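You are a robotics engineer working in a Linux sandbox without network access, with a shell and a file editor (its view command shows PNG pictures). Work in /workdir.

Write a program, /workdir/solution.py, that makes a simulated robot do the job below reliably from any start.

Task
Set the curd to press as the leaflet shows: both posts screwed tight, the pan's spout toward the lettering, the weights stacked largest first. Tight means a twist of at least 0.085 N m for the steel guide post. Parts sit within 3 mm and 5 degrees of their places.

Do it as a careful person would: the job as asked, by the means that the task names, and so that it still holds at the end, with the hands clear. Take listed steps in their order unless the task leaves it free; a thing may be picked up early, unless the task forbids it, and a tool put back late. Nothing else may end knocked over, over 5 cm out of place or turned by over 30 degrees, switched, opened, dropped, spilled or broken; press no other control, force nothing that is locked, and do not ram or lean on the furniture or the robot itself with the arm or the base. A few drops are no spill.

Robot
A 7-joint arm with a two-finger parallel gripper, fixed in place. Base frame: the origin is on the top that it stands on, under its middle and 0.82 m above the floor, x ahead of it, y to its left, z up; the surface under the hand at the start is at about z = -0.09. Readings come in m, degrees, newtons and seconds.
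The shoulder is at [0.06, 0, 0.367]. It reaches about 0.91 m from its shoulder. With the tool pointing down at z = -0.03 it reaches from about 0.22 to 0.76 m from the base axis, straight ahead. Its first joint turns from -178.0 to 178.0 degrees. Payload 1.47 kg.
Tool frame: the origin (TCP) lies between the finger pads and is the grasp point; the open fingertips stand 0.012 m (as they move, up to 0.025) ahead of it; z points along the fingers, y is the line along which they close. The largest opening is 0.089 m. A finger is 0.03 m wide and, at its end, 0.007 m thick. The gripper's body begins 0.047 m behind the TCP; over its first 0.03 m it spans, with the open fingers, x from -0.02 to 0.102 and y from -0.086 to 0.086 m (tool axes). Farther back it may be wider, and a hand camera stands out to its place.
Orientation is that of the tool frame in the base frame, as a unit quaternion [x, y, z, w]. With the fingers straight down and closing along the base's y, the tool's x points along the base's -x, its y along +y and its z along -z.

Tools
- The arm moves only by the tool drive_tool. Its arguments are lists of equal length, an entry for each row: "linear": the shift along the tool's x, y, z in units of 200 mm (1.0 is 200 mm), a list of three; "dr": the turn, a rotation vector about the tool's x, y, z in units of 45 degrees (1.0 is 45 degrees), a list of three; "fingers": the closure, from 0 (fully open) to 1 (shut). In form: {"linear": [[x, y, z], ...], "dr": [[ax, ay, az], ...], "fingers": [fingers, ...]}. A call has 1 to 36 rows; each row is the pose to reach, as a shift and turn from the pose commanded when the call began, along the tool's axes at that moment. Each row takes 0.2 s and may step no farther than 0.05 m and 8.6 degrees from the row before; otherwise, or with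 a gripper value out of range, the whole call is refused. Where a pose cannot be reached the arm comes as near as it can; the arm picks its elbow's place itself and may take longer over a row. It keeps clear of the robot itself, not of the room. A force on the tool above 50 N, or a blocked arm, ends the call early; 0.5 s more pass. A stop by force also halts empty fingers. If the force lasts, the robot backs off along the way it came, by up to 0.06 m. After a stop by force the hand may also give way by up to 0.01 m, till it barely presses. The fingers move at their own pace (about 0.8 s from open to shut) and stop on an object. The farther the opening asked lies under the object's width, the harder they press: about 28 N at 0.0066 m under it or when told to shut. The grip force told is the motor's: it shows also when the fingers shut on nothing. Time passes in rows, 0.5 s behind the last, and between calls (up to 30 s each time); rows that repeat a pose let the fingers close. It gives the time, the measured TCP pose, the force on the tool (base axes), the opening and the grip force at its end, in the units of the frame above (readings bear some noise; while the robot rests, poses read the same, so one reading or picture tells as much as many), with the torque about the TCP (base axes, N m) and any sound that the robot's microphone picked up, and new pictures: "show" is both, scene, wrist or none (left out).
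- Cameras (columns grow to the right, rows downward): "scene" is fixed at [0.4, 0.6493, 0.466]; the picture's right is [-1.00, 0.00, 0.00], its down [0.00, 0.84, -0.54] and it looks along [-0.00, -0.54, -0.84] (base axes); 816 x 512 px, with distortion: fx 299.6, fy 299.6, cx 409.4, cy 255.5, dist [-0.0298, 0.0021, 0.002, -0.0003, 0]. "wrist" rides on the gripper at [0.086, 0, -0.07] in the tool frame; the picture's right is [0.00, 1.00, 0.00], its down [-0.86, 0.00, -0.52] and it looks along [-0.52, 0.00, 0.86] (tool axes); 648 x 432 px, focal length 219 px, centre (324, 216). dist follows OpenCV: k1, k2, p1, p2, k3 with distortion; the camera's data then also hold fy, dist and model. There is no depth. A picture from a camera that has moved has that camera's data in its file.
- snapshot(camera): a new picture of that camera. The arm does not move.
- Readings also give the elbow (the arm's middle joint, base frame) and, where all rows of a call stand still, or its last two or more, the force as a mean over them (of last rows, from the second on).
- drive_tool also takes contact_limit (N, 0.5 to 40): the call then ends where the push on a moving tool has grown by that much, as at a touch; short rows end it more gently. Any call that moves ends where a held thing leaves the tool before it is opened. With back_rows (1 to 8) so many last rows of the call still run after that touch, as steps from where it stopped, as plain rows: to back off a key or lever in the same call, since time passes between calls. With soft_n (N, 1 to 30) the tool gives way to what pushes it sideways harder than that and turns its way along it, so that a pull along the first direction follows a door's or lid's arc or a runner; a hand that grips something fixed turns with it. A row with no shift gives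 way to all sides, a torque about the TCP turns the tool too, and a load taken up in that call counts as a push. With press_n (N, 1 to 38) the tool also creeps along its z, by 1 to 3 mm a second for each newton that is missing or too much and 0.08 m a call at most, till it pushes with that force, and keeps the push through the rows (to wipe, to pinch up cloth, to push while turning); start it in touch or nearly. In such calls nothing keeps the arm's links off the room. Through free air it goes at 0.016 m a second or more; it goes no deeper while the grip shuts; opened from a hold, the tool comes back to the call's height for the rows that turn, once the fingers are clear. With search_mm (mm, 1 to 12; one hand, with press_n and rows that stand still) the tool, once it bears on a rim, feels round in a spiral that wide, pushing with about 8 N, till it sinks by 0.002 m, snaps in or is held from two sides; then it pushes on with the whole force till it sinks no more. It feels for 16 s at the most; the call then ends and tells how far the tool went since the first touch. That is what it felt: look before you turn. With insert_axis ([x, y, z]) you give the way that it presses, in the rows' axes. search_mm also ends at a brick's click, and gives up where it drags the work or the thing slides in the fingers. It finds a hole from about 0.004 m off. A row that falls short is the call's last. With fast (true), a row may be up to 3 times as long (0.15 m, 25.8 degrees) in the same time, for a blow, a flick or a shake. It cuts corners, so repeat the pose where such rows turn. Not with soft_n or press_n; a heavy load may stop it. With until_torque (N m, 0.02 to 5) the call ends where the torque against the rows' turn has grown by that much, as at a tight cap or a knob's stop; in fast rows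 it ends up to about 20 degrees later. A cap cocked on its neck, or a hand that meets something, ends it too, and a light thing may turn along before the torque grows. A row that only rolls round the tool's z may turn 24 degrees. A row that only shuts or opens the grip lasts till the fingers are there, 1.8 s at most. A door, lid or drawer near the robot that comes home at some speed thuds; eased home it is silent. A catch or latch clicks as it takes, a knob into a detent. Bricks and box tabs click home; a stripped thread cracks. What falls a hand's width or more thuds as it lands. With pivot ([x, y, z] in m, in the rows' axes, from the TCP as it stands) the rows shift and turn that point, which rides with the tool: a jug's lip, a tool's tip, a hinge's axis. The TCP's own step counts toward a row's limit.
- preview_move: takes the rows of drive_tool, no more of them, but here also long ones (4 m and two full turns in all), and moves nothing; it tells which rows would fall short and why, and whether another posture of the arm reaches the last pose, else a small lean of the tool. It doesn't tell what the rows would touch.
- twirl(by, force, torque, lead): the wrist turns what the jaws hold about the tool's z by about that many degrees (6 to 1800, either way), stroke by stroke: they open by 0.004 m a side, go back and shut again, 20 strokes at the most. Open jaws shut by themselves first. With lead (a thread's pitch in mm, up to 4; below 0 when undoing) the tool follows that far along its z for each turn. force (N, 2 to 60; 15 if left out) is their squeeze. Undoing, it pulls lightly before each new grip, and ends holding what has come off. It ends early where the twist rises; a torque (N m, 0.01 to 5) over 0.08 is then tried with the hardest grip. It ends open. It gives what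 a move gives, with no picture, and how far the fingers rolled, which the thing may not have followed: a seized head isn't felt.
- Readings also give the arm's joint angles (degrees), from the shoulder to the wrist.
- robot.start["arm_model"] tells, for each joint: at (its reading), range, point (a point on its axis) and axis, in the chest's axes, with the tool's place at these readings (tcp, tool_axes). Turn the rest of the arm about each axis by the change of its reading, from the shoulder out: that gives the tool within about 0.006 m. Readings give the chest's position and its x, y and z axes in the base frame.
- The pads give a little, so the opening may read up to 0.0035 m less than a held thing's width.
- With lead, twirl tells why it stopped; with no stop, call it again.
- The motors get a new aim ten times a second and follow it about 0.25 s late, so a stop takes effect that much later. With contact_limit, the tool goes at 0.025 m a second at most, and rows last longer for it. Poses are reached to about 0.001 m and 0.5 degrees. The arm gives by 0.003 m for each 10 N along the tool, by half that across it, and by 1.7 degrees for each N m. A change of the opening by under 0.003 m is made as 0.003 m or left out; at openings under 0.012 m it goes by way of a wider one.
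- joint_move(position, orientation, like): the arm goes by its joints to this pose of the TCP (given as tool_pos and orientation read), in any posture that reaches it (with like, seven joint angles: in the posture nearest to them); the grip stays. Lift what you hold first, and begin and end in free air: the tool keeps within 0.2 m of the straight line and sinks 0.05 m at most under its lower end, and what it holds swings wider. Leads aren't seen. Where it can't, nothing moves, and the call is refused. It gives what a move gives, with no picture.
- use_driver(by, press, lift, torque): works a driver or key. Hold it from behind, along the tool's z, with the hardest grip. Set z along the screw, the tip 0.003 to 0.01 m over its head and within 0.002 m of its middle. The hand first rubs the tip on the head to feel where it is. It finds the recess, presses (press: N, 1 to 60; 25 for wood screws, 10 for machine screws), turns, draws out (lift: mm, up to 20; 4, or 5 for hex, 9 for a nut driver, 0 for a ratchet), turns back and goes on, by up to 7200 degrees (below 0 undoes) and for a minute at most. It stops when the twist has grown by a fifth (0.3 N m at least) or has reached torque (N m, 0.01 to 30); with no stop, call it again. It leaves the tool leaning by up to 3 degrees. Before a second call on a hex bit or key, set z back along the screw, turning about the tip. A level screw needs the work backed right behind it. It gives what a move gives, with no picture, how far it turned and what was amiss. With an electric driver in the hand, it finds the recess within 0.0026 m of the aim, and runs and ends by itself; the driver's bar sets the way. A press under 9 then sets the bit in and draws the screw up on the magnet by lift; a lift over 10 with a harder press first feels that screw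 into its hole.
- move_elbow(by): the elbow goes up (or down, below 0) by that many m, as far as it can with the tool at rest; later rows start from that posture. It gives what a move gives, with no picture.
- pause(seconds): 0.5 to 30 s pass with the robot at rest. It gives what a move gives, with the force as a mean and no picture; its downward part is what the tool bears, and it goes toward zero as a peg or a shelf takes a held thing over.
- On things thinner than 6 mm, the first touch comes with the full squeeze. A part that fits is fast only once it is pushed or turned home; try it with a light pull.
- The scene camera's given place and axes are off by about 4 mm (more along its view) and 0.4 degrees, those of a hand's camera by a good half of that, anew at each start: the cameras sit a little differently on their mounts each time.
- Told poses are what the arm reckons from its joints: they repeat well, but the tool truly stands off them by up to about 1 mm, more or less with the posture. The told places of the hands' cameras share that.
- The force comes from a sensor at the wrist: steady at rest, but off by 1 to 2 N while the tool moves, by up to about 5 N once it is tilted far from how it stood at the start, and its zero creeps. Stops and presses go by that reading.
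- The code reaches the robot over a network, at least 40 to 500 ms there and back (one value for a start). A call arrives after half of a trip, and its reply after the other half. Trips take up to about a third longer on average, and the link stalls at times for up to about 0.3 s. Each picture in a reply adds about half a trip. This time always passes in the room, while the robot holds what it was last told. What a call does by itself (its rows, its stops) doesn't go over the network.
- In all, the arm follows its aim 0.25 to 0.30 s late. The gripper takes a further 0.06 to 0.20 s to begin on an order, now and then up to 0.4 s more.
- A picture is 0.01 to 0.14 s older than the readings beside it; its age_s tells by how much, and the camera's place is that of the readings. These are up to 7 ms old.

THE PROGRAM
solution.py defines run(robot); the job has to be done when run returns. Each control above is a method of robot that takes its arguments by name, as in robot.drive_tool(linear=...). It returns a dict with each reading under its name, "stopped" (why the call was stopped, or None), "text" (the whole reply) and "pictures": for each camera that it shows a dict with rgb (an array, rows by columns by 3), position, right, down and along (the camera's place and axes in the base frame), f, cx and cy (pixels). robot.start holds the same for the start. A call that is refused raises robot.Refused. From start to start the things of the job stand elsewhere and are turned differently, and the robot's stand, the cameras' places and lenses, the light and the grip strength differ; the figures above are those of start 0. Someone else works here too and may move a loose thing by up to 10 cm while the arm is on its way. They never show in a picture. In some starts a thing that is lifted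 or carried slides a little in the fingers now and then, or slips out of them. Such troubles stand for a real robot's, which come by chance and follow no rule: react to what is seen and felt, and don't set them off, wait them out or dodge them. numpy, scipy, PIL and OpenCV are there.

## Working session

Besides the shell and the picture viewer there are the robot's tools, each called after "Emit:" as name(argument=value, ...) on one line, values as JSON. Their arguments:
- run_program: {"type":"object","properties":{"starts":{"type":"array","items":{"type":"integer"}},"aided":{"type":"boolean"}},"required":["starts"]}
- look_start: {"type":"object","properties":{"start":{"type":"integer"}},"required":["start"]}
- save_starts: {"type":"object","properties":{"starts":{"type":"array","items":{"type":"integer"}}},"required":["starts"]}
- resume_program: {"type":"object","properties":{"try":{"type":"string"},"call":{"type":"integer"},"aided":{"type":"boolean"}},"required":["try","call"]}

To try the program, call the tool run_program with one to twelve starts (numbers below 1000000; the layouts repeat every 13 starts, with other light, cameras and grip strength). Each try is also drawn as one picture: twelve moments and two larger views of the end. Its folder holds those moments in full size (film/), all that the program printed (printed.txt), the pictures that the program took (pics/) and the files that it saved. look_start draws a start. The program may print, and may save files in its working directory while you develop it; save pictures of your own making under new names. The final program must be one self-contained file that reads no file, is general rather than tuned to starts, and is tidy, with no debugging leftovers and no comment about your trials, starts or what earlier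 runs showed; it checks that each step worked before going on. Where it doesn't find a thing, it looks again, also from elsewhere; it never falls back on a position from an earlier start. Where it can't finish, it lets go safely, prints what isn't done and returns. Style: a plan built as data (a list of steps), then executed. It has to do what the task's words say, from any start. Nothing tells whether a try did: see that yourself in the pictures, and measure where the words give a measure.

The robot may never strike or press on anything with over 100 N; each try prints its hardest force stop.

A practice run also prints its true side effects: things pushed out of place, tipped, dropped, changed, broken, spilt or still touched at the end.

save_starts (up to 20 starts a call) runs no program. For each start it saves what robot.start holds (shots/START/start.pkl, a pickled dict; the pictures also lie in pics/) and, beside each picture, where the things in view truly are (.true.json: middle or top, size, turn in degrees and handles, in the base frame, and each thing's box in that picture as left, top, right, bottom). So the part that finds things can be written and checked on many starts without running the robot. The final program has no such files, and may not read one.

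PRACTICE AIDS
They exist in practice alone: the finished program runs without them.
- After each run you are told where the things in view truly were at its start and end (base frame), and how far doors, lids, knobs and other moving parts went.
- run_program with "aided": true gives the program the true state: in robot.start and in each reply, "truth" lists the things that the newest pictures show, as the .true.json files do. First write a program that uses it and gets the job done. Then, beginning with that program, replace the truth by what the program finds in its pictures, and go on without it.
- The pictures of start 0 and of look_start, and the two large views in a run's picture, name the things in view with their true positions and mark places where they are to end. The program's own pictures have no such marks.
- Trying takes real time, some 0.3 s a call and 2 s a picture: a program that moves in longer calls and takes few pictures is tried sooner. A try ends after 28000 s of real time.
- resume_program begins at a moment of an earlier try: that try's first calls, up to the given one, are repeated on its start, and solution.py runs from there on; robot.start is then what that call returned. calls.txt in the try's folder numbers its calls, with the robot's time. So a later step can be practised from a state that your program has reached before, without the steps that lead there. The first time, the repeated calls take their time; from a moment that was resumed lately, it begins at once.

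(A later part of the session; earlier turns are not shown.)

View /tmp/a.png

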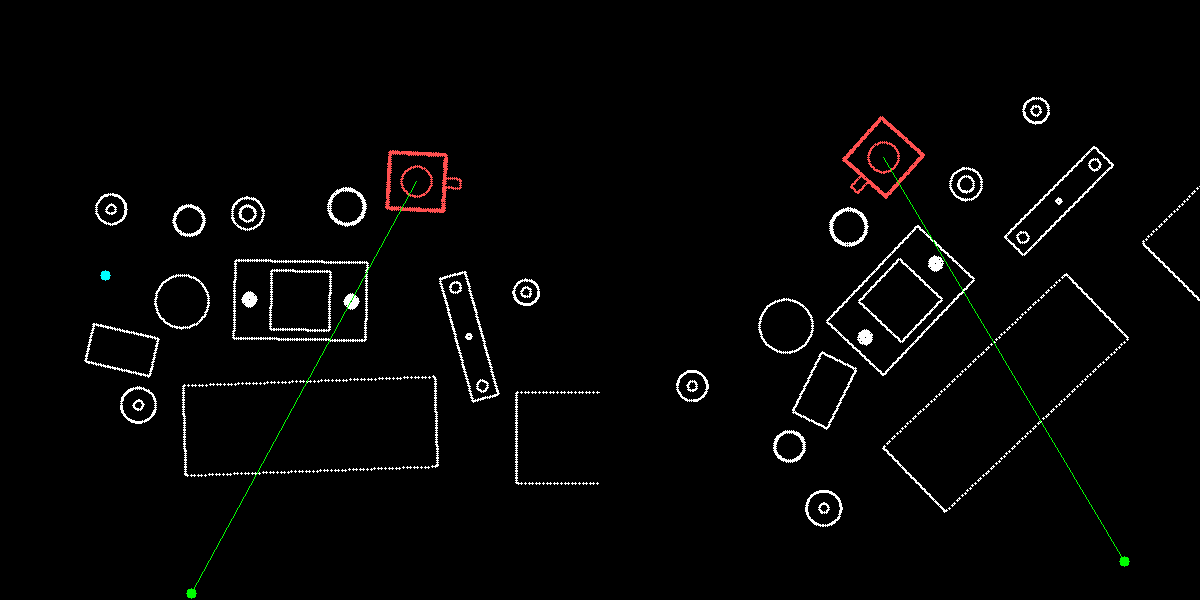

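```bash
cd /workdir; cat /tmp/random1.txt | tail -20; ls /tmp/bash_jobs.1000/392d281374c8; cat build.sh; wc -l src/*.py
```

```text
151 layout 9 ok  
152 layout 8 ok  
153 layout 9 ok  
154 layout 3 ok  
155 layout 1 ok  
156 layout 12 ok  
157 layout 0 ok  
158 layout 5 ok  
159 layout 11 ok  
160 layout 0 ok  
161 layout 12 ok  
162 layout 6 ok  
163 layout 5 ok  
164 layout 7 FAILED pan r 0.78 ['pan'] ['place pan: there is no way to grasp it']
165 layout 7 ok  
166 layout 12 ok  
167 layout 9 ok  
168 layout 5 ok  
169 layout 11 ok  
170 layout 10 ok  
pid
stderr
stdout
waiter
#!/bin/bash
cd /workdir; cat src/[0-9][0-9]_*.py > solution.py
for f in "$@"; do cat dev/$f.py >> solution.py; done
python3 -m py_compile solution.py && rm -rf __pycache__
  174 src/10_geometry.py
  163 src/20_shapes.py
   94 src/30_arm.py
  329 src/40_vision.py
  340 src/50_bench.py
  232 src/60_hand.py
  557 src/70_job.py
 1889 total
```

```bash
cd /workdir; cat src/70_job.py
```

```text
# ---------------------------------------------------------------- the job

@dataclass(frozen=True)
class Step:
    """An action on a part, after which its foot is at x and z on the base, in millimetres.

    It slides down by entry before it sits, centred on the part that is named as its guide.
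    """
    action: str
    part: str
    x: float
    z: float
    entry: float = 0
    guide: str = None

    @property
    def lift(self):
        return (self.entry + 30) * MM


PLAN = [
    Step("place", "first post", x=STUDS[0], z=32, entry=7),
    Step("tighten", "first post", x=STUDS[0], z=27),
    Step("place", "second post", x=STUDS[1], z=32, entry=7),
    Step("tighten", "second post", x=STUDS[1], z=27),
    Step("place", "pan", x=0, z=20.3, entry=4.5),
    Step("place", "curd", x=0, z=30.1, entry=3.5),
    Step("place", "hoop", x=0, z=25.2, entry=46, guide="curd"),
    Step("place", "follower", x=0, z=69.3, entry=25.5, guide="hoop"),
    Step("place", "bar", x=0, z=125.6, entry=61),
    Step("place", "large weight", x=0, z=141.5, entry=85, guide="bar"),
    Step("place", "medium weight", x=0, z=169.1, entry=57.5, guide="bar"),
    Step("place", "small weight", x=0, z=192.4, entry=34, guide="bar"),
]

TRIES, KNOCKS = 12, 2  # the job is given up after so many tries at one step, or so many knocks
HOVER = 35 * MM
TIGHT, PITCH, THREAD = 0.14, 1.25, 1100  # N m; mm; degrees that a post turns at the least before it is down
TILTS = [0] + [way * tilt * DEG for way in (1, -1) for tilt in (5, 10, 16, 22, 28, 36, 45, 54, 68, 90)]
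NUDGES = np.array([(0, 0, 0)] * 3 + [(1.2, 0, 0), (-0.6, 1, 0), (-0.6, -1, 0)]) * MM


class Job:
    def __init__(self, robot):
        self.bench = Bench(robot.start)
        self.hand = Hand(robot, self.bench)
        self.arm, self.things, self.base = self.hand.arm, self.bench.things, self.bench.base
        self.done, self.tries = set(), Counter()

    # ------------------------------------------------------------ finding

    def views_from(self, poses):
        views = []
        for pose in poses:
            try:
                self.hand.travel(pose)
                views.append(self.hand.look())
            except Trouble:
                continue
        return views

    def overview(self, bearing, turns):
        """Views of the near and the far part of the table, from above the leaflets and not far round from the base."""
        ahead = self.arm.polar(self.base.pose.p)[0]
        ways = ahead + np.clip(wrap(bearing - ahead) + np.radians(turns), -70 * DEG, 70 * DEG)
        return self.views_from(
            Pose(self.arm.at_polar(way, distance, self.bench.level + 0.33), pointing_down(way, tilt * DEG))
            for k, way in enumerate(ways) for distance, tilt in [(0.38, 5), (0.58, 28)][::1 if k % 2 else -1])

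    def close_view(self, target, yaw, tilt):
        """A view of target from as near as there is room for, if any."""
        R, skin, obstacles = pointing_down(yaw, tilt), self.hand.skin(self.hand.width), self.bench.obstacles()
        poses = [Pose(target - R @ (CAMERA + distance * SIGHT), R) for distance in (0.19, 0.22, 0.25, 0.29, 0.34)]
        return self.views_from([pose for pose in poses if self.hand.cost(pose, skin, obstacles, 0.02) < RASH][:1])

    def find_base(self):
        hand, bench = self.hand, self.bench
        hand.rise(0.1)
        with suppress(Trouble):
            hand.unroll()
        bearing, z, views = self.arm.polar(hand.pose.p)[0], hand.pose.p[2], []
        centre = self.arm.at_polar(bearing, 0.4, z)
        for turns in ((0, -25, 25), (55, 85), (-55, -85)):
            views += self.views_from(Pose(self.arm.at_polar(way, 0.5, z), pointing_down(way, 20 * DEG))
                                     for way in bearing + np.radians(turns))
            if len(views) < 2:
                continue
            merit, pose, bench.table = max((bench.spot_base(views, c, centre) for c in table_colours(views)), key=mark)
            if merit > SEEN:
                self.base.pose, bench.level = pose, pose.p[2]
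                return
        raise Trouble("the base was not found")

    def calibrate(self, views):
        """Correct the camera's mount and the table's height on the base."""
        pose = fit(views, BASE, self.base.pose, spread(10, 10, 0.05, 5), (8, 6, 4, 3, 3, 2, 2, 2),
                   self.bench.solids(self.base), self.bench.mount)
        self.base.pose, self.bench.level = upright(pose.p, pose.yaw), pose.p[2]

    def find_things(self):
        bench, views = self.bench, []
        bearing, centre = self.arm.polar(self.base.pose.p)[0], self.base.pose.p
        posts, leaflets = bench.all_of(POST), bench.all_of(LEAFLET)
        missing = [t for t in self.things.values() if t not in posts + leaflets + [self.base]]
        for turns, least in (((-35, 0, 35), SEEN), ((70, 18, -18, -70), SEEN), ((-50, -9, 9, 50), FAINT)):
            views += self.overview(bearing, turns)
            self.calibrate(views)
            for leaflet in leaflets:
                leaflet.pose = None
            unseen = bench.search(leaflets, views, centre, 0.75, 0.34)
            missing = bench.search(missing, views, centre, 0.6, least)
            if all(thing.shape is COASTER for thing in missing) and unseen != leaflets:
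                break
        if any(thing.shape is not COASTER for thing in missing):
            raise Trouble("not found: " + ", ".join(thing.name for thing in missing))
        for post, hole in zip(posts, bench.rack_holes()):
            post.pose = hole
        known = bench.solids(*leaflets)
        bench.relief = Relief(views, Grid(centre, 0.7, 6 * MM), bench.level, bench.table, known)
        return views

    def side_views(self, side):
        """Views of a long side of the base, from one place after another."""
        outward, face = self.base.pose.yaw + side * np.pi / 2, self.base.pose.place([0, side * 0.04, 0.02])
        for aside, tilt in ((-35, -15), (35, -15), (-50, 0), (50, 0), (0, 0), (-65, -15), (65, -15)):
            yield from self.close_view(face, outward + aside * DEG, tilt * DEG)

    def study_base(self, views):
        """Measure the base from all round, and turn its frame so that the lettering faces its -y."""
        more, seen = {side: self.side_views(side) for side in (-1, 1)}, {-1: [], 1: []}
        for _ in range(3):
            for side in seen:
                seen[side] += islice(more[side], 2)
            views = self.close_view(self.base.pose.p, self.arm.polar(self.base.pose.p)[0], 25 * DEG) + views
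            self.calibrate(seen[-1] + seen[1] + views)
            behind = lettering(seen[1], self.base.pose, 1) - lettering(seen[-1], self.base.pose, -1)
            if abs(behind) > 0.1:
                self.base.pose = upright(self.base.pose.p, self.base.pose.yaw + np.pi * (behind > 0))
                return
        raise Trouble("the lettering was not found")

    def survey(self):
        self.find_base()
        views = self.find_things()
        self.study_base(views)
        parts = [thing for thing in self.things.values() if thing.grip]
        for part in parts:
            part.pose = fit(views, part.shape, part.pose, part.leeway, (3, 2, 2), self.bench.solids(part))
        self.bench.first_views = [view.without(s for part in parts for s in part.form.solids) for view in views]

    def sight(self, thing, views):
        """Bring a loose part's pose up to date. Tells whether the views show it."""
        if thing.shape is not POST and not self.bench.search([thing], views, thing.pose.p, 0.17):
            return True
        merit, pose = self.bench.refine(thing, thing.pose, views, thing.leeway)
        if merit > FAINT:
            thing.pose = pose
        return merit > FAINT

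    def find_again(self, thing, hints):
        """Look for a lost part, first about where it was lost and then all over the table."""
        bench, bearing, views = self.bench, self.arm.polar(thing.lost)[0], []
        self.hand.open(OPEN)
        for turns, half, least in (((-10, 10), 0.28, 0.38), ((32, -32), 0.6, 0.33), ((-65, 65), 0.8, 0.25)):
            views += self.overview(bearing, turns)
            if thing.shape is POST:
                bench.search([bench.rack], views, bench.rack.pose.p, 0.2)
                hints = hints[:1] + bench.rack_holes()
            merit, pose, leeway = bench.seek(thing, views, thing.lost, half, hints)
            if merit > least:
                thing.pose, lost, thing.lost = pose, thing.lost, None
                if leeway is ON_TABLE and not pose.fallen or self.inspect(thing, views):
                    return
                thing.lost = lost
        raise Trouble("it was not found again")

    def inspect(self, thing, views):
        """Measure a part that lies or leans from beyond both its ends, and find a post's foot by its hole.

        Tells whether the part is there.
        """
        near = []
        for end in thing.shape.ends(thing.pose):
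            outward = np.arctan2(-end.R[1, 2], -end.R[0, 2])
            near += first_of(self.close_view(end.p, outward + aside * DEG, 0) for aside in (35, -35, 0, 60, -60)) or []
        near = near or self.close_view(thing.form.middle, self.arm.polar(thing.pose.p)[0], 25 * DEG)
        if not near:
            return False
        leeway = LENGTHWISE if thing.shape is POST else ANYHOW
        merit, thing.pose = self.bench.refine(thing, thing.pose, near + views[-4:], leeway, (60, 24, 10))
        if thing.shape is POST and thing.pose.fallen:
            thing.pose = max(POST.ends(thing.pose), key=lambda end: self.bench.hollow(near, end))
        return merit > FAINT

    def find_press(self):
        """Look for the base about where it was."""
        bench, old = self.bench, self.base.pose
        views = self.overview(self.arm.polar(old.p)[0], (-15, 15))
        found = Scan(views, Grid(old.p, 0.2, self.base.cell), bench.level, bench.table).candidates(BASE, 4)
        if not bench.follow_press(views, [old] + [BASE.like(pose, old) for pose in found]):
            raise Trouble("the press was not found again")

    def regard(self):
        """Measure how the part sits in the fingers. Returns the view, if it shows the part."""
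        hand, view = self.hand, self.hand.look()
        merit, hold = self.bench.in_fingers(hand.held, hand.hold, view, hand.width)
        if merit < 0.25:
            return None
        hand.hold = hold
        return view

    def seated(self, step, views):
        """Whether the views show the step's part in its place. If so, its seat is noted."""
        bench, thing = self.bench, self.things[step.part]
        press = bench.follow_press(views, [self.base.pose], thing.form.solids)
        if not press:
            return False
        others, place = bench.solids(thing), upright(np.array([step.x, 0, step.z]) * MM)
        start = upright(np.r_[thing.pose.p[:2], press.p[2] + place.p[2]], thing.pose.yaw)
        pose = fit(views, thing.shape, start, spread(2, 0.5, 0.5, 2), (6, 4, 3, 2, 2), others)
        seat = press.inverse() @ pose
        if agreement(views, thing.shape.at(pose), bench.table, others)[0] < 0.35 \
                or not close(thing.shape.like(seat, place), place, 2.5, 3.5):
            return False
        thing.pose, thing.seat = pose, seat
        return True

    def check(self, step, views=()):
        """Whether the step's part is in its place; where the views leave doubt, it is looked at from elsewhere."""
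        middle = self.things[step.part].form.middle
        for aside in (0, -40, 40):
            views = views or self.close_view(middle, self.arm.polar(middle)[0] + aside * DEG, 0)
            if views and self.seated(step, views):
                return True
            views = ()
        return False

    # ------------------------------------------------------------ planning

    def goals(self, step):
        """The poses at which the step's part may be let go."""
        place = np.array([step.x, 0, step.z]) * MM
        if step.guide:
            guide = self.things[step.guide]
            mouth = guide.seat.place([0, 0, (step.z + step.entry) * MM - guide.seat.p[2]])
            place[:2] = mouth[:2] * (0.6 if guide.grip.opening else 1)
        return self.things[step.part].shape.turns(self.base.pose @ upright(place))

    def free_spots(self, thing, rest):
        """Some spots of bare table with room for a part, well within reach; the roomy and near ones first."""
        bench, bearings = self.bench, self.arm.polar(self.base.pose.p)[0] + np.arange(-80, 81, 1.5) * DEG
        spots = np.array([self.arm.at_polar(bearing, distance, bench.level)
                          for distance in np.arange(0.27, 0.69, 0.01) for bearing in bearings])
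        room = np.min([bench.relief.room(spots)] + [s.distance(spots) for s in bench.solids(thing) + STAND], axis=0)
        room -= thing.shape.at(rest).radius
        ample = 0.08 if thing.pose.fallen else 0.04
        merit = np.minimum(room, ample) - 0.05 * np.linalg.norm(spots - thing.pose.p, axis=1)
        chosen = []
        for spot in spots[room > 0][np.argsort(-merit[room > 0])]:
            if len(chosen) < 7 and all(np.linalg.norm(spot - other) > 0.1 for other in chosen):
                chosen.append(spot)
        return chosen

    def stagings(self, step):
        """Sets of poses on bare table from which the step's part can go on: upright, or else lying more handily.

        A fallen post is not stood up.
        """
        thing = self.things[step.part]
        for rest in thing.rests()[thing.shape is POST:] if thing.pose.fallen else thing.rests()[:1]:
            for spot in self.free_spots(thing, rest):
                standing = [upright(spot, yaw * DEG) for yaw in range(0, 360, 15)]
                if rest.fallen:
                    onward = (self.goals(step), step.lift) if thing.shape is POST else (standing, HOVER)
                    lying = [upright(spot, self.arm.polar(spot)[0] - yaw * DEG) @ rest for yaw in range(0, 181, 15)]
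                    yield [turned for pose in lying if self.best_grasp(thing, thing.grips[0], pose, *onward)[0] < 30
                           for turned in thing.shape.turns(pose)]
                else:
                    yield standing

    def best_goal(self, thing, grip, grasp, goals, lift, least, costs):
        """The cheapest goal for a part held by this grasp, after its cost. Costs keeps those of tool poses."""
        best = np.inf, None
        for goal in goals:
            tool = goal @ grasp
            key = tuple(np.round(np.r_[tool.p, tool.R.ravel()], 3))
            if key not in costs:
                costs[key] = np.inf
                if tool.R[2, 2] < -0.3 and abs(tool.R[2, 1]) < 0.3 and self.arm.can_rise(tool, lift):
                    skin = self.hand.skin(grip.parting - 2 * MM)
                    costs[key] = slant(tool) + self.hand.cost(tool, skin, self.bench.obstacles(thing), least)
            best = min(best, (costs[key], goal), key=mark)
        return best

    def best_grasp(self, thing, grip, pose, goals, lift):
        """A tool pose in the part's frame that fits both at pose and at one of the goals, after its cost."""
        skin, obstacles = self.hand.skin(grip.approach), self.bench.obstacles(thing) + thing.shape.at(pose).solids
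        best, costs = (np.inf, None), {}
        grasps = [entry for tilt in TILTS for entry in grip.grasps(tilt, pose, self.bench.level)]
        for cost, grasp in sorted(grasps, key=mark) if goals else ():
            tool = pose @ grasp
            if cost < best[0]:
                cost += self.hand.cost(tool, skin, obstacles, 1 * MM)
            if cost < best[0] and self.arm.can_rise(tool, 0.05):
                cost += self.best_goal(thing, grip, grasp, goals, lift, 1.5 * MM, costs)[0]
                best = min(best, (cost, grasp), key=mark)
        return best

    def choose_grasp(self, step):
        """A grasp that fits one of the step's goals or else a staging. A fallen part is taken by its handier end."""
        thing = self.things[step.part]
        ends = thing.shape.ends(thing.pose) if thing.reversible and thing.pose.fallen else [thing.pose]
        direct, found = [(self.goals(step), step.lift)] * thing.ready, [(np.inf, None, thing.grip, thing.pose)]
        for goals, lift in chain(direct, zip(self.stagings(step), repeat(HOVER))):
            found += [(*self.best_grasp(thing, grip, pose, goals, lift), grip, pose)
                      for grip in thing.grips for pose in ends]
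            if min(map(mark, found)) < RASH:
                break
        _, grasp, thing.grip, thing.pose = min(found, key=mark)
        if not grasp:
            thing.lost = thing.pose.p
            raise Trouble("there is no way to grasp it")
        return grasp

    # ------------------------------------------------------------ handling

    def reach_for(self, thing, grasp):
        """Bring the open fingers round a part by eye. Tells whether it stayed where it was."""
        hand, planned = self.hand, thing.pose
        hand.open(thing.grip.approach)
        hand.travel(hand.raised(planned @ grasp, (planned @ grasp).p[2] + 0.09))
        for above in (0.04, 0):
            if not self.sight(thing, [hand.look()]):
                thing.lost = thing.pose.p
                raise Trouble("it is not where it was")
            thing.pose = thing.shape.like(thing.pose, planned)
            if not close(thing.pose, planned, 12, 10):
                return False
            if not hand.slide((thing.pose @ grasp).shifted(above * UP), step=4 * MM, contact_limit=5):
                raise hand.shun(thing.pose @ grasp, "the fingers did not get round it")
        return True

    def take(self, step):
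        """Pick the step's part up. Tells whether it hangs as it was taken.

        A fallen part may swing down in the fingers, so it is lifted by stages till it is still.
        """
        hand, thing = self.hand, self.things[step.part]
        for _ in range(4):
            grasp = self.choose_grasp(step)
            if self.reach_for(thing, grasp):
                break
        else:
            raise Trouble("it does not stay put")
        hand.jaws(thing.grip.opening * MM)
        if abs(hand.misfit(thing)) > min(4, 0.7 * thing.grip.shut):
            hand.jaws(thing.grip.approach)
            raise hand.shun(hand.pose, "the fingers did not close on it")
        hand.held, hand.hold = thing, grasp.inverse()
        for _ in range(5 if thing.pose.fallen else 1):
            hold, start = hand.hold, hand.aim
            loose = thing.pose.fallen or self.bench.stands(thing)
            hand.rise(0.045 if loose else max(step.lift - 0.02, 0.045), step=5 * MM, contact_limit=12)
            if "force" in hand.stopped:
                hand.slide(start, step=3 * MM)
                hand.release()
                raise Trouble("it does not come up")
            if self.regard() and close(hand.hold, hold, 6, 5):
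                return True
        return False

    def carry(self, goals, lift):
        """Take the held part to lift over the best of the goals. Returns that goal; None if none fits the hold."""
        hand = self.hand
        for _ in range(4):
            hold = hand.hold
            _, goal = self.best_goal(hand.held, hand.held.grip, hold.inverse(), goals, lift, 0.5 * MM, {})
            if not goal:
                return None
            for stop in hand.stops((goal @ hold.inverse()).shifted(lift * UP)):
                hand.go(stop)
                self.regard()
                if not close(hand.hold, hold, 4, 3):
                    break
            else:
                return goal
        raise Trouble("it keeps sliding in the fingers")

    def align(self, place, offset):
        """Steer the held part by eye to an offset from a place on the base. Returns that place; None if it slid."""
        hand, hold = self.hand, self.hand.hold
        for _ in range(4):
            view = self.regard()
            if not view or not close(hand.hold, hold, 4, 3):
                return None
            press = self.bench.follow_press([view], [self.base.pose], [solid.at(view.tool) for solid in hand.load])
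            if not press:
                self.find_press()
                return None
            over = (press @ place @ hand.hold.inverse()).shifted(offset)
            settled = close(over, hand.pose, 3, 2)
            hand.slide(over, step=4 * MM, contact_limit=5)
            if settled:
                return press @ place
        return None

    def lower(self, z, slack):
        """Lower the held part till it bears. Tells whether its foot is then near height z; if not, it is lifted."""
        hand = self.hand

        def above():
            return (hand.pose @ hand.hold).p[2] - z

        start, near = above(), slack + 1.5 * MM
        for _ in range(5):
            before = above()
            for level, step in ((max(start - 0.009, near), 1.2 * MM), (near, 4 * MM), (-near - MM, 0.7 * MM)):
                if above() > level + MM and not hand.rise(level - above(), step=step, contact_limit=3):
                    break
            if above() < slack or above() > before - MM:
                break
        if -slack - MM < above() < slack:
            return True
        hand.rise(start + 0.004 - above(), step=5 * MM, contact_limit=12)
        return False

    def insert(self, step):
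        """Bring the held part over its place by eye, then lower it by feel. Tells whether it went in."""
        for nudge in NUDGES:
            goal = self.carry(self.goals(step), step.lift)
            if not goal:
                return False
            goal = self.align(self.base.pose.inverse() @ goal, nudge + (step.entry + 4) * MM * UP)
            if goal and self.lower(goal.p[2], 2.5 * MM):
                return True
        return False

    def put_down(self, step, places=()):
        """Set the held part at one of the places, or else on bare table."""
        hand, thing = self.hand, self.hand.held
        goal = first_of(self.carry(goals, HOVER) for goals in chain([places], self.stagings(step)))
        if not goal:
            raise Trouble("it cannot be put down")
        if not self.lower(goal.p[2], 20 * MM):
            raise Trouble("it does not come to rest")
        thing.pose, thing.lost = goal, goal.p if goal.fallen else None
        hand.release()
        hand.rise(0.05)

    def withdraw(self, thing):
        """Lift the open fingers off a part. Returns the view from there."""
        self.hand.rise(max(thing.form.edges[:, 2].max() + 0.05 - self.hand.pose.p[2], 0.04))
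        return [self.hand.look()]

    # ------------------------------------------------------------ the actions; each tells whether its step is done

    def place(self, step):
        hand, thing = self.hand, self.things[step.part]
        if thing.lost is not None:
            goal = self.goals(step)[0]
            self.find_again(thing, [goal])
            if close(thing.shape.like(thing.pose, goal), goal, 5, 8) and self.check(step):
                return True
        if not hand.held and not self.take(step) and self.bench.stands(thing):
            self.put_down(step, [thing.pose])
            return False
        if not (thing.ready and self.insert(step)):
            self.put_down(step)
            return False
        thing.pose = hand.pose @ hand.hold
        hand.release()
        if not self.check(step, self.withdraw(thing)):
            thing.lost = thing.pose.p
            raise Trouble("it does not sit right")
        return True

    def screw(self):
        """Turn what the fingers are round till it is tight. If it binds early, it is backed off and run in anew."""
        hand, rolled, backed = self.hand, 0, False
        for _ in range(5):
            hand.call("twirl", by=1800, force=15, torque=TIGHT, lead=PITCH)
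            rolled += hand.reading["fingers rolled"]
            slip = re.search(r"too hard.* about ([\d.]+) N m", hand.stopped)
            if "torque asked for" in hand.stopped or slip and float(slip[1]) >= 0.1:
                if rolled > THREAD or backed:
                    return True
                backed = True
                hand.call("twirl", by=-200, force=30, lead=-PITCH)
        return False

    def tighten(self, step):
        hand, post = self.hand, self.things[step.part]
        axis = upright(np.r_[post.pose.place(0.15 * UP)[:2], post.pose.p[2]])
        skin, obstacles = hand.skin(post.grip.parting), self.bench.obstacles(post)
        tool = min((axis @ grasp for _, grasp in post.grip.grasps(0, axis, self.bench.level)),
                   key=lambda pose: hand.cost(pose, skin, obstacles, 1 * MM))
        hand.open(post.grip.parting)
        hand.travel(tool.shifted(0.05 * UP))
        if not hand.slide(tool, step=4 * MM, contact_limit=5):
            raise Trouble("the fingers did not get round it")
        tight = self.screw()
        hand.jaws(post.grip.parting)
        post.seat = upright(np.r_[post.seat.p[:2], step.z * MM])
        if not self.check(step, self.withdraw(post)):
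            if not tight:
                post.seat, post.lost = None, post.pose.p
            raise Trouble("it does not stand on its stud")
        return tight

    # ------------------------------------------------------------ working through the plan

    @property
    def left(self):
        return [step for step in PLAN if step not in self.done or not self.things[step.part].seat]

    def attempt(self, step):
        self.tries[step] += 1
        try:
            if getattr(self, step.action)(step):
                self.done.add(step)
        except FAILURES as trouble:
            print(f"{step.action} {step.part}: {trouble}")
            self.back_off()

    def back_off(self):
        with suppress(*FAILURES):
            if self.hand.pose.p[2] < self.bench.level + 0.35:
                self.hand.rise(0.05, step=5 * MM, contact_limit=12)

    def let_go(self):
        """Leave what is held on the table or, failing that, on what lies below it."""
        hand = self.hand
        for _ in range(2):
            with suppress(*FAILURES):
                if hand.held:
                    self.put_down(self.left[0])
        with suppress(*FAILURES):
            if hand.held:
                hand.rise(self.bench.level - hand.pose.p[2], step=3 * MM, contact_limit=3)
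                hand.release()
        self.back_off()


def run(robot):
    job = Job(robot)
    try:
        job.survey()
    except FAILURES as trouble:
        print(f"survey: {trouble}")
    else:
        while job.left and job.tries[job.left[0]] < TRIES and job.hand.knocks < KNOCKS:
            job.attempt(job.left[0])
    job.let_go()
    if job.left:
        print("Not done: " + ", ".join(f"{step.action} {step.part}" for step in job.left))
```

```bash
cd /workdir; kill -- -$(cat /tmp/bash_jobs.1000/392d281374c8/pid) 2>/dev/null; grep -c ok /tmp/random1.txt; grep FAILED /tmp/random1.txt; cat src/50_bench.py
```

```text
156
113 layout 3 FAILED pan r 0.78 ['pan'] ['place pan: there is no way to grasp it']
143 layout 12 FAILED medium weight r 0.77 ['medium weight'] ['place medium weight: there is no way to grasp it']
164 layout 7 FAILED pan r 0.78 ['pan'] ['place pan: there is no way to grasp it']


# ---------------------------------------------------------------- the things and where they are

def spread(level, up, lean, yaw):
    """How far a thing may be off, in millimetres and degrees."""
    return np.r_[np.array([level, level, up]) * MM, np.array([lean, lean, yaw]) * DEG]


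ON_TABLE, PROPPED, ANYHOW = spread(10, 0.7, 0.1, 5), spread(10, 5, 3, 5), spread(10, 5, 6, 6)
LENGTHWISE = ANYHOW * (1.8, 0.4, 1.2, 1, 1, 0.5)
# In the fingers: along the pads, across them and up, then about these three.
HELD = np.array([1.5 * MM, 0.6 * MM, 0.7 * MM, 0.4 * DEG, 1.2 * DEG, 1.5 * DEG])
SLID = np.array([2.5 * MM, 0.6 * MM, 11 * MM, 0.6 * DEG, 11 * DEG, 4 * DEG])
SWUNG = SLID * (1, 1, 1, 1, 3, 1)
# The merit that it takes to find a thing, to confirm it where it is known to be, and below which it is not there.
SEEN, FAINT, GONE = 0.42, 0.28, 0.12


def slant(tool):
    """The cost of not pointing straight down."""
    return tool.lean / (10 * DEG) + (tool.lean / (45 * DEG)) ** 2


@dataclass
class Grip:
    """How a part is taken, in millimetres in its own frame.

    The fingers close on it at height or, if it has fallen over, at one of the spare heights. Their tips pass that
    point by depth, but stay above lowest. A soft part is held at a set opening.
    """
    width: float
    height: float
    depth: float
    lowest: float = 3.0
    spare: tuple = ()
    opening: float = 0.0
    places: tuple = tuple((0, 0, yaw, 0.0) for yaw in range(0, 360, 15))

    @property
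    def approach(self):
        return min(OPEN, (self.width + 21) * MM)

    @property
    def parting(self):
        return (self.width + 12) * MM

    @property
    def shut(self):
        return self.opening or self.width

    def grasps(self, tilt, pose, level):
        """Tool poses in the frame of a part at pose, at this tilt and clear of what it rests on, after their costs.

        At the slant that reaches farthest, the fingers may also stop short of the middle.
        """
        for rank, height in enumerate(pose.fallen and self.spare or [self.height]):
            depth = min(self.depth, (height - self.lowest - 15 * abs(np.sin(tilt))) / np.cos(tilt)) * MM
            for x, y, yaw, cost in self.places if depth > -4 * MM else ():
                tool = pose @ Pose(np.array([x, y, height]) * MM, pointing_down(yaw * DEG, tilt))
                sideways, across, down = -tool.R[2]
                if down > 0.55 and abs(across) < 0.25:
                    below = tool.p[2] - level
                    below = min(below, max(self.width / 2, 10) * MM) if pose.fallen else below
                    back = fingertip(self.width * MM) - min(depth, (below - 2.2 * MM - 15 * MM * abs(sideways)) / down)
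                    cost += 2 * rank + 15 * abs(across) + slant(tool)
                    for short in (0, 9, 18) if 40 * DEG < tool.lean < 50 * DEG else (0,):
                        drawn = tool.shifted(-short * MM * tool.R[:, 2] * (1, 1, 0))
                        yield cost + short, pose.inverse() @ drawn @ Pose(-back * UP)


@dataclass
class LyingGrip(Grip):
    """Another way to take a round part that has rolled far or against something. Heights count from its axis."""
    lowest: float = -15.0
    along: float = 0.0

    def grasps(self, tilt, pose, level):
        frame = upright(pose.place(self.along * MM * UP), np.arctan2(-pose.R[0, 2], pose.R[1, 2]))
        for cost, grasp in super().grasps(tilt, frame, level) if pose.fallen else ():
            yield cost, pose.inverse() @ frame @ grasp


def by_ends(length, height):
    return LyingGrip(length, height, 10, along=length / 2, places=((0, 0, 0, 0.0), (0, 0, 180, 0.0)))


def pan_walls():
    """Places on the pan's walls, clear of its corners and its spout."""
    return tuple((*(turn(wall * DEG * UP) @ (along, 46.6, 0))[:2], wall + flip, abs(along) / 10)
                 for wall in (0, 90, 180, 270) for flip in (0, 180)
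                 for along in ((-27, 27) if wall == 180 else (-26, -13, 0, 13, 26)))


@dataclass(eq=False)
class Thing:
    """Its pose is None till it is found. Its seat is its pose on the base, once it is set.

    Of its grips the first is the usual one; grip is the one in use.
    Toppled is the angle by which it lies when it has fallen over, and flank its colour then, if that differs.
    A reversible part serves either way up. Lost is where it left the fingers.
    """
    name: str
    shape: Shape
    grips: list = ()
    cell: float = 2 * MM
    toppled: float = None
    flank: tuple = None
    reversible: bool = False
    leeway: np.ndarray = field(default_factory=ON_TABLE.copy)
    grip: Grip = None
    pose: Pose = None
    seat: Pose = None
    lost: np.ndarray = None

    def __post_init__(self):
        self.grip = first_of(self.grips)

    @property
    def form(self):
        return self.shape.at(self.pose)

    @property
    def ready(self):
        """Whether it can go to its place without being stood up first."""
        return self.shape is POST or not self.pose.fallen

    def looks(self, pose):
        """Its shape at a pose. Lying on its side, it has its spots along the top of its solids."""
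        form = self.shape.at(pose)
        if pose.fallen:
            shares = np.linspace(-0.8, 0.8, 9)[:, None]
            spine = np.vstack([s.pose.place(shares * s.half * np.eye(3)[2 * s.round])
                               for s in form.solids[:2 if self.flank else 1]]) + 0.1 * UP
            for _ in range(4):
                spine -= np.min([s.distance(spine) for s in form.solids], axis=0)[:, None] * UP
            form.spots = np.c_[spine, np.tile(self.flank or form.spots[0, 3:], (len(spine), 1))]
        return form

    def rests(self):
        """The ways it may come to rest, as poses over a level surface's origin."""
        rests = [Pose(np.zeros(3))]
        if self.toppled:
            lying = self.shape.at(Pose(np.zeros(3), turn([self.toppled * DEG, 0, 0])))
            rests.append(Pose(-np.r_[lying.middle[:2], lying.edges[:, 2].min()], turn([self.toppled * DEG, 0, 0])))
        return rests


def make_things():
    across_bar = tuple((0, 0, yaw, abs(np.cos(yaw * DEG))) for yaw in range(0, 360, 15))
    across_disc = LyingGrip(52.4, 0, 10, lowest=-22, along=6, places=((0, 0, 90, 4.0), (0, 0, 270, 4.0)))
    roller = dict(toppled=90, reversible=True)
    things = [Thing("base", BASE, cell=3 * MM), Thing("rack", RACK, cell=3 * MM), Thing("curd stand", COASTER),
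              Thing("pan", PAN, [Grip(2.7, 15, 7, lowest=6.5, places=pan_walls())], cell=3 * MM),
              Thing("curd", CURD, [Grip(51, 26, 14, lowest=9, opening=45)], leeway=spread(10, 2, 4, 1), **roller),
              Thing("hoop", HOOP, [Grip(61, 57, 13, spare=(57, 40)), by_ends(70, 22)], **roller),
              Thing("follower", FOLLOWER, [Grip(26, 43, 13, lowest=14), across_disc], toppled=106.5, flank=BEECH),
              Thing("bar", BAR, [Grip(12, 80, 15, lowest=18, spare=(50, 70, 88), places=across_bar)], cell=3 * MM,
                    toppled=101),
              Thing("large weight", LARGE, [Grip(58, 24, 4.5), by_ends(28, 4)], **roller),
              Thing("medium weight", MEDIUM, [Grip(50, 15, 8), by_ends(23, 4)], **roller),
              Thing("small weight", SMALL, [Grip(42, 14, 8), by_ends(22, 4)], **roller)]
    things += [Thing(name, POST, [Grip(16, 134, 17, spare=(88, 68, 108, 48, 138, 22))], toppled=90,
                     leeway=spread(3, 0.2, 0.5, 1)) for name in ("first post", "second post")]
    things += [Thing(name, LEAFLET, cell=5 * MM, leeway=spread(10, 2, 1, 5)) for name in ("leaflet", "other leaflet")]
    return {thing.name: thing for thing in things}


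class Bench:
    """What is known of the table and the things on it."""

    def __init__(self, start):
        picture = start["pictures"]["wrist"]
        self.mount = Pose((np.array(picture["position"]) - start["tool_pos"]) @ camera_axes(picture))
        self.level, self.table, self.relief = start["tool_pos"][2] - 0.24, None, None
        self.things, self.first_views = make_things(), []
        self.base, self.rack = self.things["base"], self.things["rack"]

    def all_of(self, form):
        return [thing for thing in self.things.values() if thing.shape is form]

    def rack_holes(self):
        return [upright(self.rack.pose.place([x * MM, 0, 8 * MM])) for x in RACK_HOLES]

    def stands(self, thing):
        """Whether a part is upright and down on the table, its stand or its rack."""
        return thing.pose.lean < 8 * DEG and thing.pose.p[2] < self.level + 15 * MM

    def solids(self, *but):
        there = [t for t in self.things.values() if t.pose and t.lost is None and t not in but]
        return [solid.at(t.pose) for t in there for solid in t.shape.solids]

    def obstacles(self, *but):
        """The clutter first, which is only roughly known, then the table and the things."""
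        table = Solid(Pose((self.level - 1) * UP), np.array([3.0, 3.0, 1.0]))
        return [self.relief or table, table] + self.solids(*but)

    def merit(self, thing, pose, views):
        """From 0 to 1: how well the views bear out that the thing is at pose."""
        edges, colour = agreement(views, thing.looks(pose), self.table, self.solids(thing))
        return edges * np.sqrt(colour)

    def refine(self, thing, pose, views, leeway, rounds=()):
        """The best supported pose near the given one, after its merit. The leeway's x is the way the part leans."""
        frame = upright(pose.place(thing.shape.middle), np.arctan2(pose.R[1, 2], pose.R[0, 2]))
        inside = frame.inverse() @ pose
        form, others = thing.shape.at(inside), self.solids(thing)

        def judge(fitted):
            return self.merit(thing, fitted @ inside, views)

        frame = fit(views, form, frame, leeway, (8, 6, 4, 3, 2, 2), others)
        best = judge(frame), frame
        if rounds:
            best = max(best, explore(views, form, frame, leeway, judge, rounds, others), key=mark)
        elif 0.22 < best[0] < 0.55:
            near = np.minimum(leeway, 1.5 * thing.cell / np.repeat([1, form.radius], 3))
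            best = max(best, explore(views, form, frame, near, judge, (8,), others), key=mark)
        return best[0], best[1] @ inside

    def hollow(self, views, pose):
        """Above 0 where the views show a bore in the foot of a post at pose, below 0 where they show a plain face."""
        points, solids = pose.place(np.vstack([ring(radius, -0.5)[:, :3] for radius in (1, 2, 3)])), self.solids()
        faces = [tint(sample(view.image, view.project(points[view.shows(points, solids)])))[:, 2] for view in views]
        return max((np.ptp(shades) - 0.55 for shades in faces if len(shades) > 8), default=0)

    def taken(self, thing, pose):
        """Whether a pose sinks into the table or clashes with a thing that the part does not fit into."""
        form = thing.shape.at(pose)
        points = np.vstack([s.skin(0.03) for s in form.solids] + [s.pose.p for s in form.solids])
        nested = {POST: [self.rack], RACK: self.all_of(POST)}.get(thing.shape, [])
        foot = form.edges[:, 2].min() - self.level
        if foot > 15 * MM and not pose.fallen:
            nested += [t for t in self.things.values() if t is self.base or t.seat and t.shape is not thing.shape]
        return foot < -5 * MM or any(
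            other.distance(points).min() < -5 * MM or any(s.distance(other.pose.p) < -5 * MM for s in form.solids)
            for other in self.solids(thing, *nested))

    def spot_base(self, views, wood, centre):
        """The merit and the pose of the base on a table of this colour well below centre, and that colour."""
        self.table = wood
        scan = Scan(views, Grid(centre, 0.7, 4 * MM), find_level(views, wood, centre, centre[2] - 0.25), wood)
        fits = [fit(views, BASE, pose, spread(10, 10, 0.1, 5), (6, 4, 3, 2, 2)) for pose in scan.candidates(BASE, 4)]
        return max(((self.merit(self.base, p, views), p, wood) for p in fits), key=mark, default=(0, None, wood))

    def search(self, things, views, centre, half, least=SEEN):
        """Look for things that stand on the table about centre, the best supported first. Returns those not found."""
        scans, fits, found = {}, {}, []
        for thing in things:
            if thing.cell not in scans:
                scans[thing.cell] = Scan(views, Grid(centre, half, thing.cell), self.level, self.table)
            if thing.shape not in fits:
                starts = scans[thing.cell].candidates(thing.shape, 25 if thing.shape is LEAFLET else 4)
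                starts += [thing.pose] if thing.pose else []
                fits[thing.shape] = [self.refine(thing, pose, views, thing.leeway) for pose in starts]
            found += [(merit, thing, pose) for merit, pose in fits[thing.shape]]
        missing = list(things)
        for merit, thing, pose in sorted(found, key=mark, reverse=True):
            if thing in missing and merit > least and not self.taken(thing, pose):
                thing.pose = pose
                missing.remove(thing)
        return missing

    def follow_parts(self, view, held):
        """Where a view shows bare table in the place of a loose part, look for the part round about."""
        for thing in self.things.values():
            if thing.grip and thing.pose and thing.lost is None and thing is not held and thing.shape is not POST \
                    and self.stands(thing) and view.shows(thing.form.edges[:, :3], self.solids(thing)).mean() > 0.9 \
                    and self.merit(thing, thing.pose, [view]) < GONE:
                self.search([thing], [view], thing.pose.p, 0.14)

    def seek(self, thing, views, centre, half, hints):
        """Look for a part that may have fallen over, or onto something. Returns its merit, pose and leeway.

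        What the first views already showed at a place does not count, nor does what lies off the table.
        """
        misleading = [t for t in self.all_of(LEAFLET) + self.all_of(thing.shape) if t.pose and t is not thing]
        views = [view.without(s for t in misleading for s in t.form.solids) for view in views]
        grid = Grid(centre, half, max(thing.cell, half / 200))
        starts = [(pose, ON_TABLE) for pose in [thing.pose] + hints]
        for height in np.array([0, 12, 24, 34]) * MM:
            scan = Scan(views, grid, self.level + height, self.table)
            for rest in thing.rests():
                form = thing.looks(rest).from_above() if rest.fallen else thing.shape
                poses = scan.candidates(form, 3 if height else 8)
                starts += [(pose @ rest, PROPPED if height else ON_TABLE) for pose in poses]

        def tried(start, leeway, rounds=()):
            merit, pose = self.refine(thing, start, views, leeway, rounds)
            barred = self.taken(thing, pose) or self.relief.room(pose.place(thing.shape.middle))[0] < -0.05
            old = 1 if barred else max(0, self.merit(thing, pose, self.first_views))
            return merit - old - 0.06 * (leeway is not ON_TABLE), pose, leeway

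        found = sorted((tried(*start) for start in starts), key=mark, reverse=True)
        if found[0][0] < 0.6:
            found += [tried(pose, ANYHOW, (24, 12, 6)) for _, pose, _ in found[:4]]
        return max(found, key=mark)

    def in_fingers(self, thing, hold, view, width):
        """How well the view shows a held part, and its pose in the tool's frame."""
        across = view.tool.R[:, 1]
        along = unit(np.cross(across, UP))
        pads = Pose(view.tool.place((fingertip(width) - 0.01) * UP), np.c_[along, across, np.cross(along, across)])
        inside = pads.inverse() @ view.tool @ hold
        form = thing.shape.at(inside).squeezed(thing.grip.shut / thing.grip.width)

        def judge(fitted):
            """A part slides or swings down in the fingers rather than up."""
            moved = pads.inverse() @ fitted
            swung_out = abs(moved.R[0] @ form.middle) - abs(form.middle[0])
            doubt = 0.02 * np.abs(np.r_[moved.p, turn_of(moved.R)] / SLID).sum() + 0.03 * max(moved.p[2] / MM, 0)
            doubt += np.clip(0.02 * swung_out / MM, 0, 0.1)
            return agreement([view], form.at(fitted), self.table)[0] - doubt

        fits = [(drop, fit([view], form, pads @ Pose(-drop * MM * UP), HELD, (6, 4, 3, 2, 2))) for drop in (0, 2.5, 5)]
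        best = max(((judge(fitted) - 0.01 * drop, fitted) for drop, fitted in fits), key=mark)
        for leeway, enough in ((SLID, 0.7), (SWUNG, 0.45)):
            if best[0] < enough:
                slid = explore([view], form, pads @ Pose(-0.011 * UP), leeway, judge, (90, 30, 12))
                if slid[0] > best[0] + 0.08 and not close(slid[1], pads, 3, 3):
                    best = slid
        return best[0], view.tool.inverse() @ best[1] @ inside

    def press(self):
        """The base with all that is set on it, as one shape."""
        return sum((t.shape.at(t.seat) for t in self.things.values() if t.seat), BASE)

    def follow_press(self, views, starts, hidden_by=()):
        """The base's pose as the views have it near one of the starts, or None. The parts on it follow."""
        shape = self.press()
        poses = [fit(views, shape, start, spread(3, 0.7, 0.1, 1), (8, 6, 4, 3, 2, 2), hidden_by) for start in starts]
        edges, pose = max(((agreement(views, form.at(p), self.table, [*shape.at(p).solids, *hidden_by])[0], p)
                           for p in poses for form in (shape, BASE)), key=mark)
        if edges < 0.5:
            return None
        self.base.pose = upright(np.r_[pose.p[:2], self.level], pose.yaw)
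        for thing in self.things.values():
            if thing.seat:
                thing.pose = self.base.pose @ thing.seat
        return pose
```

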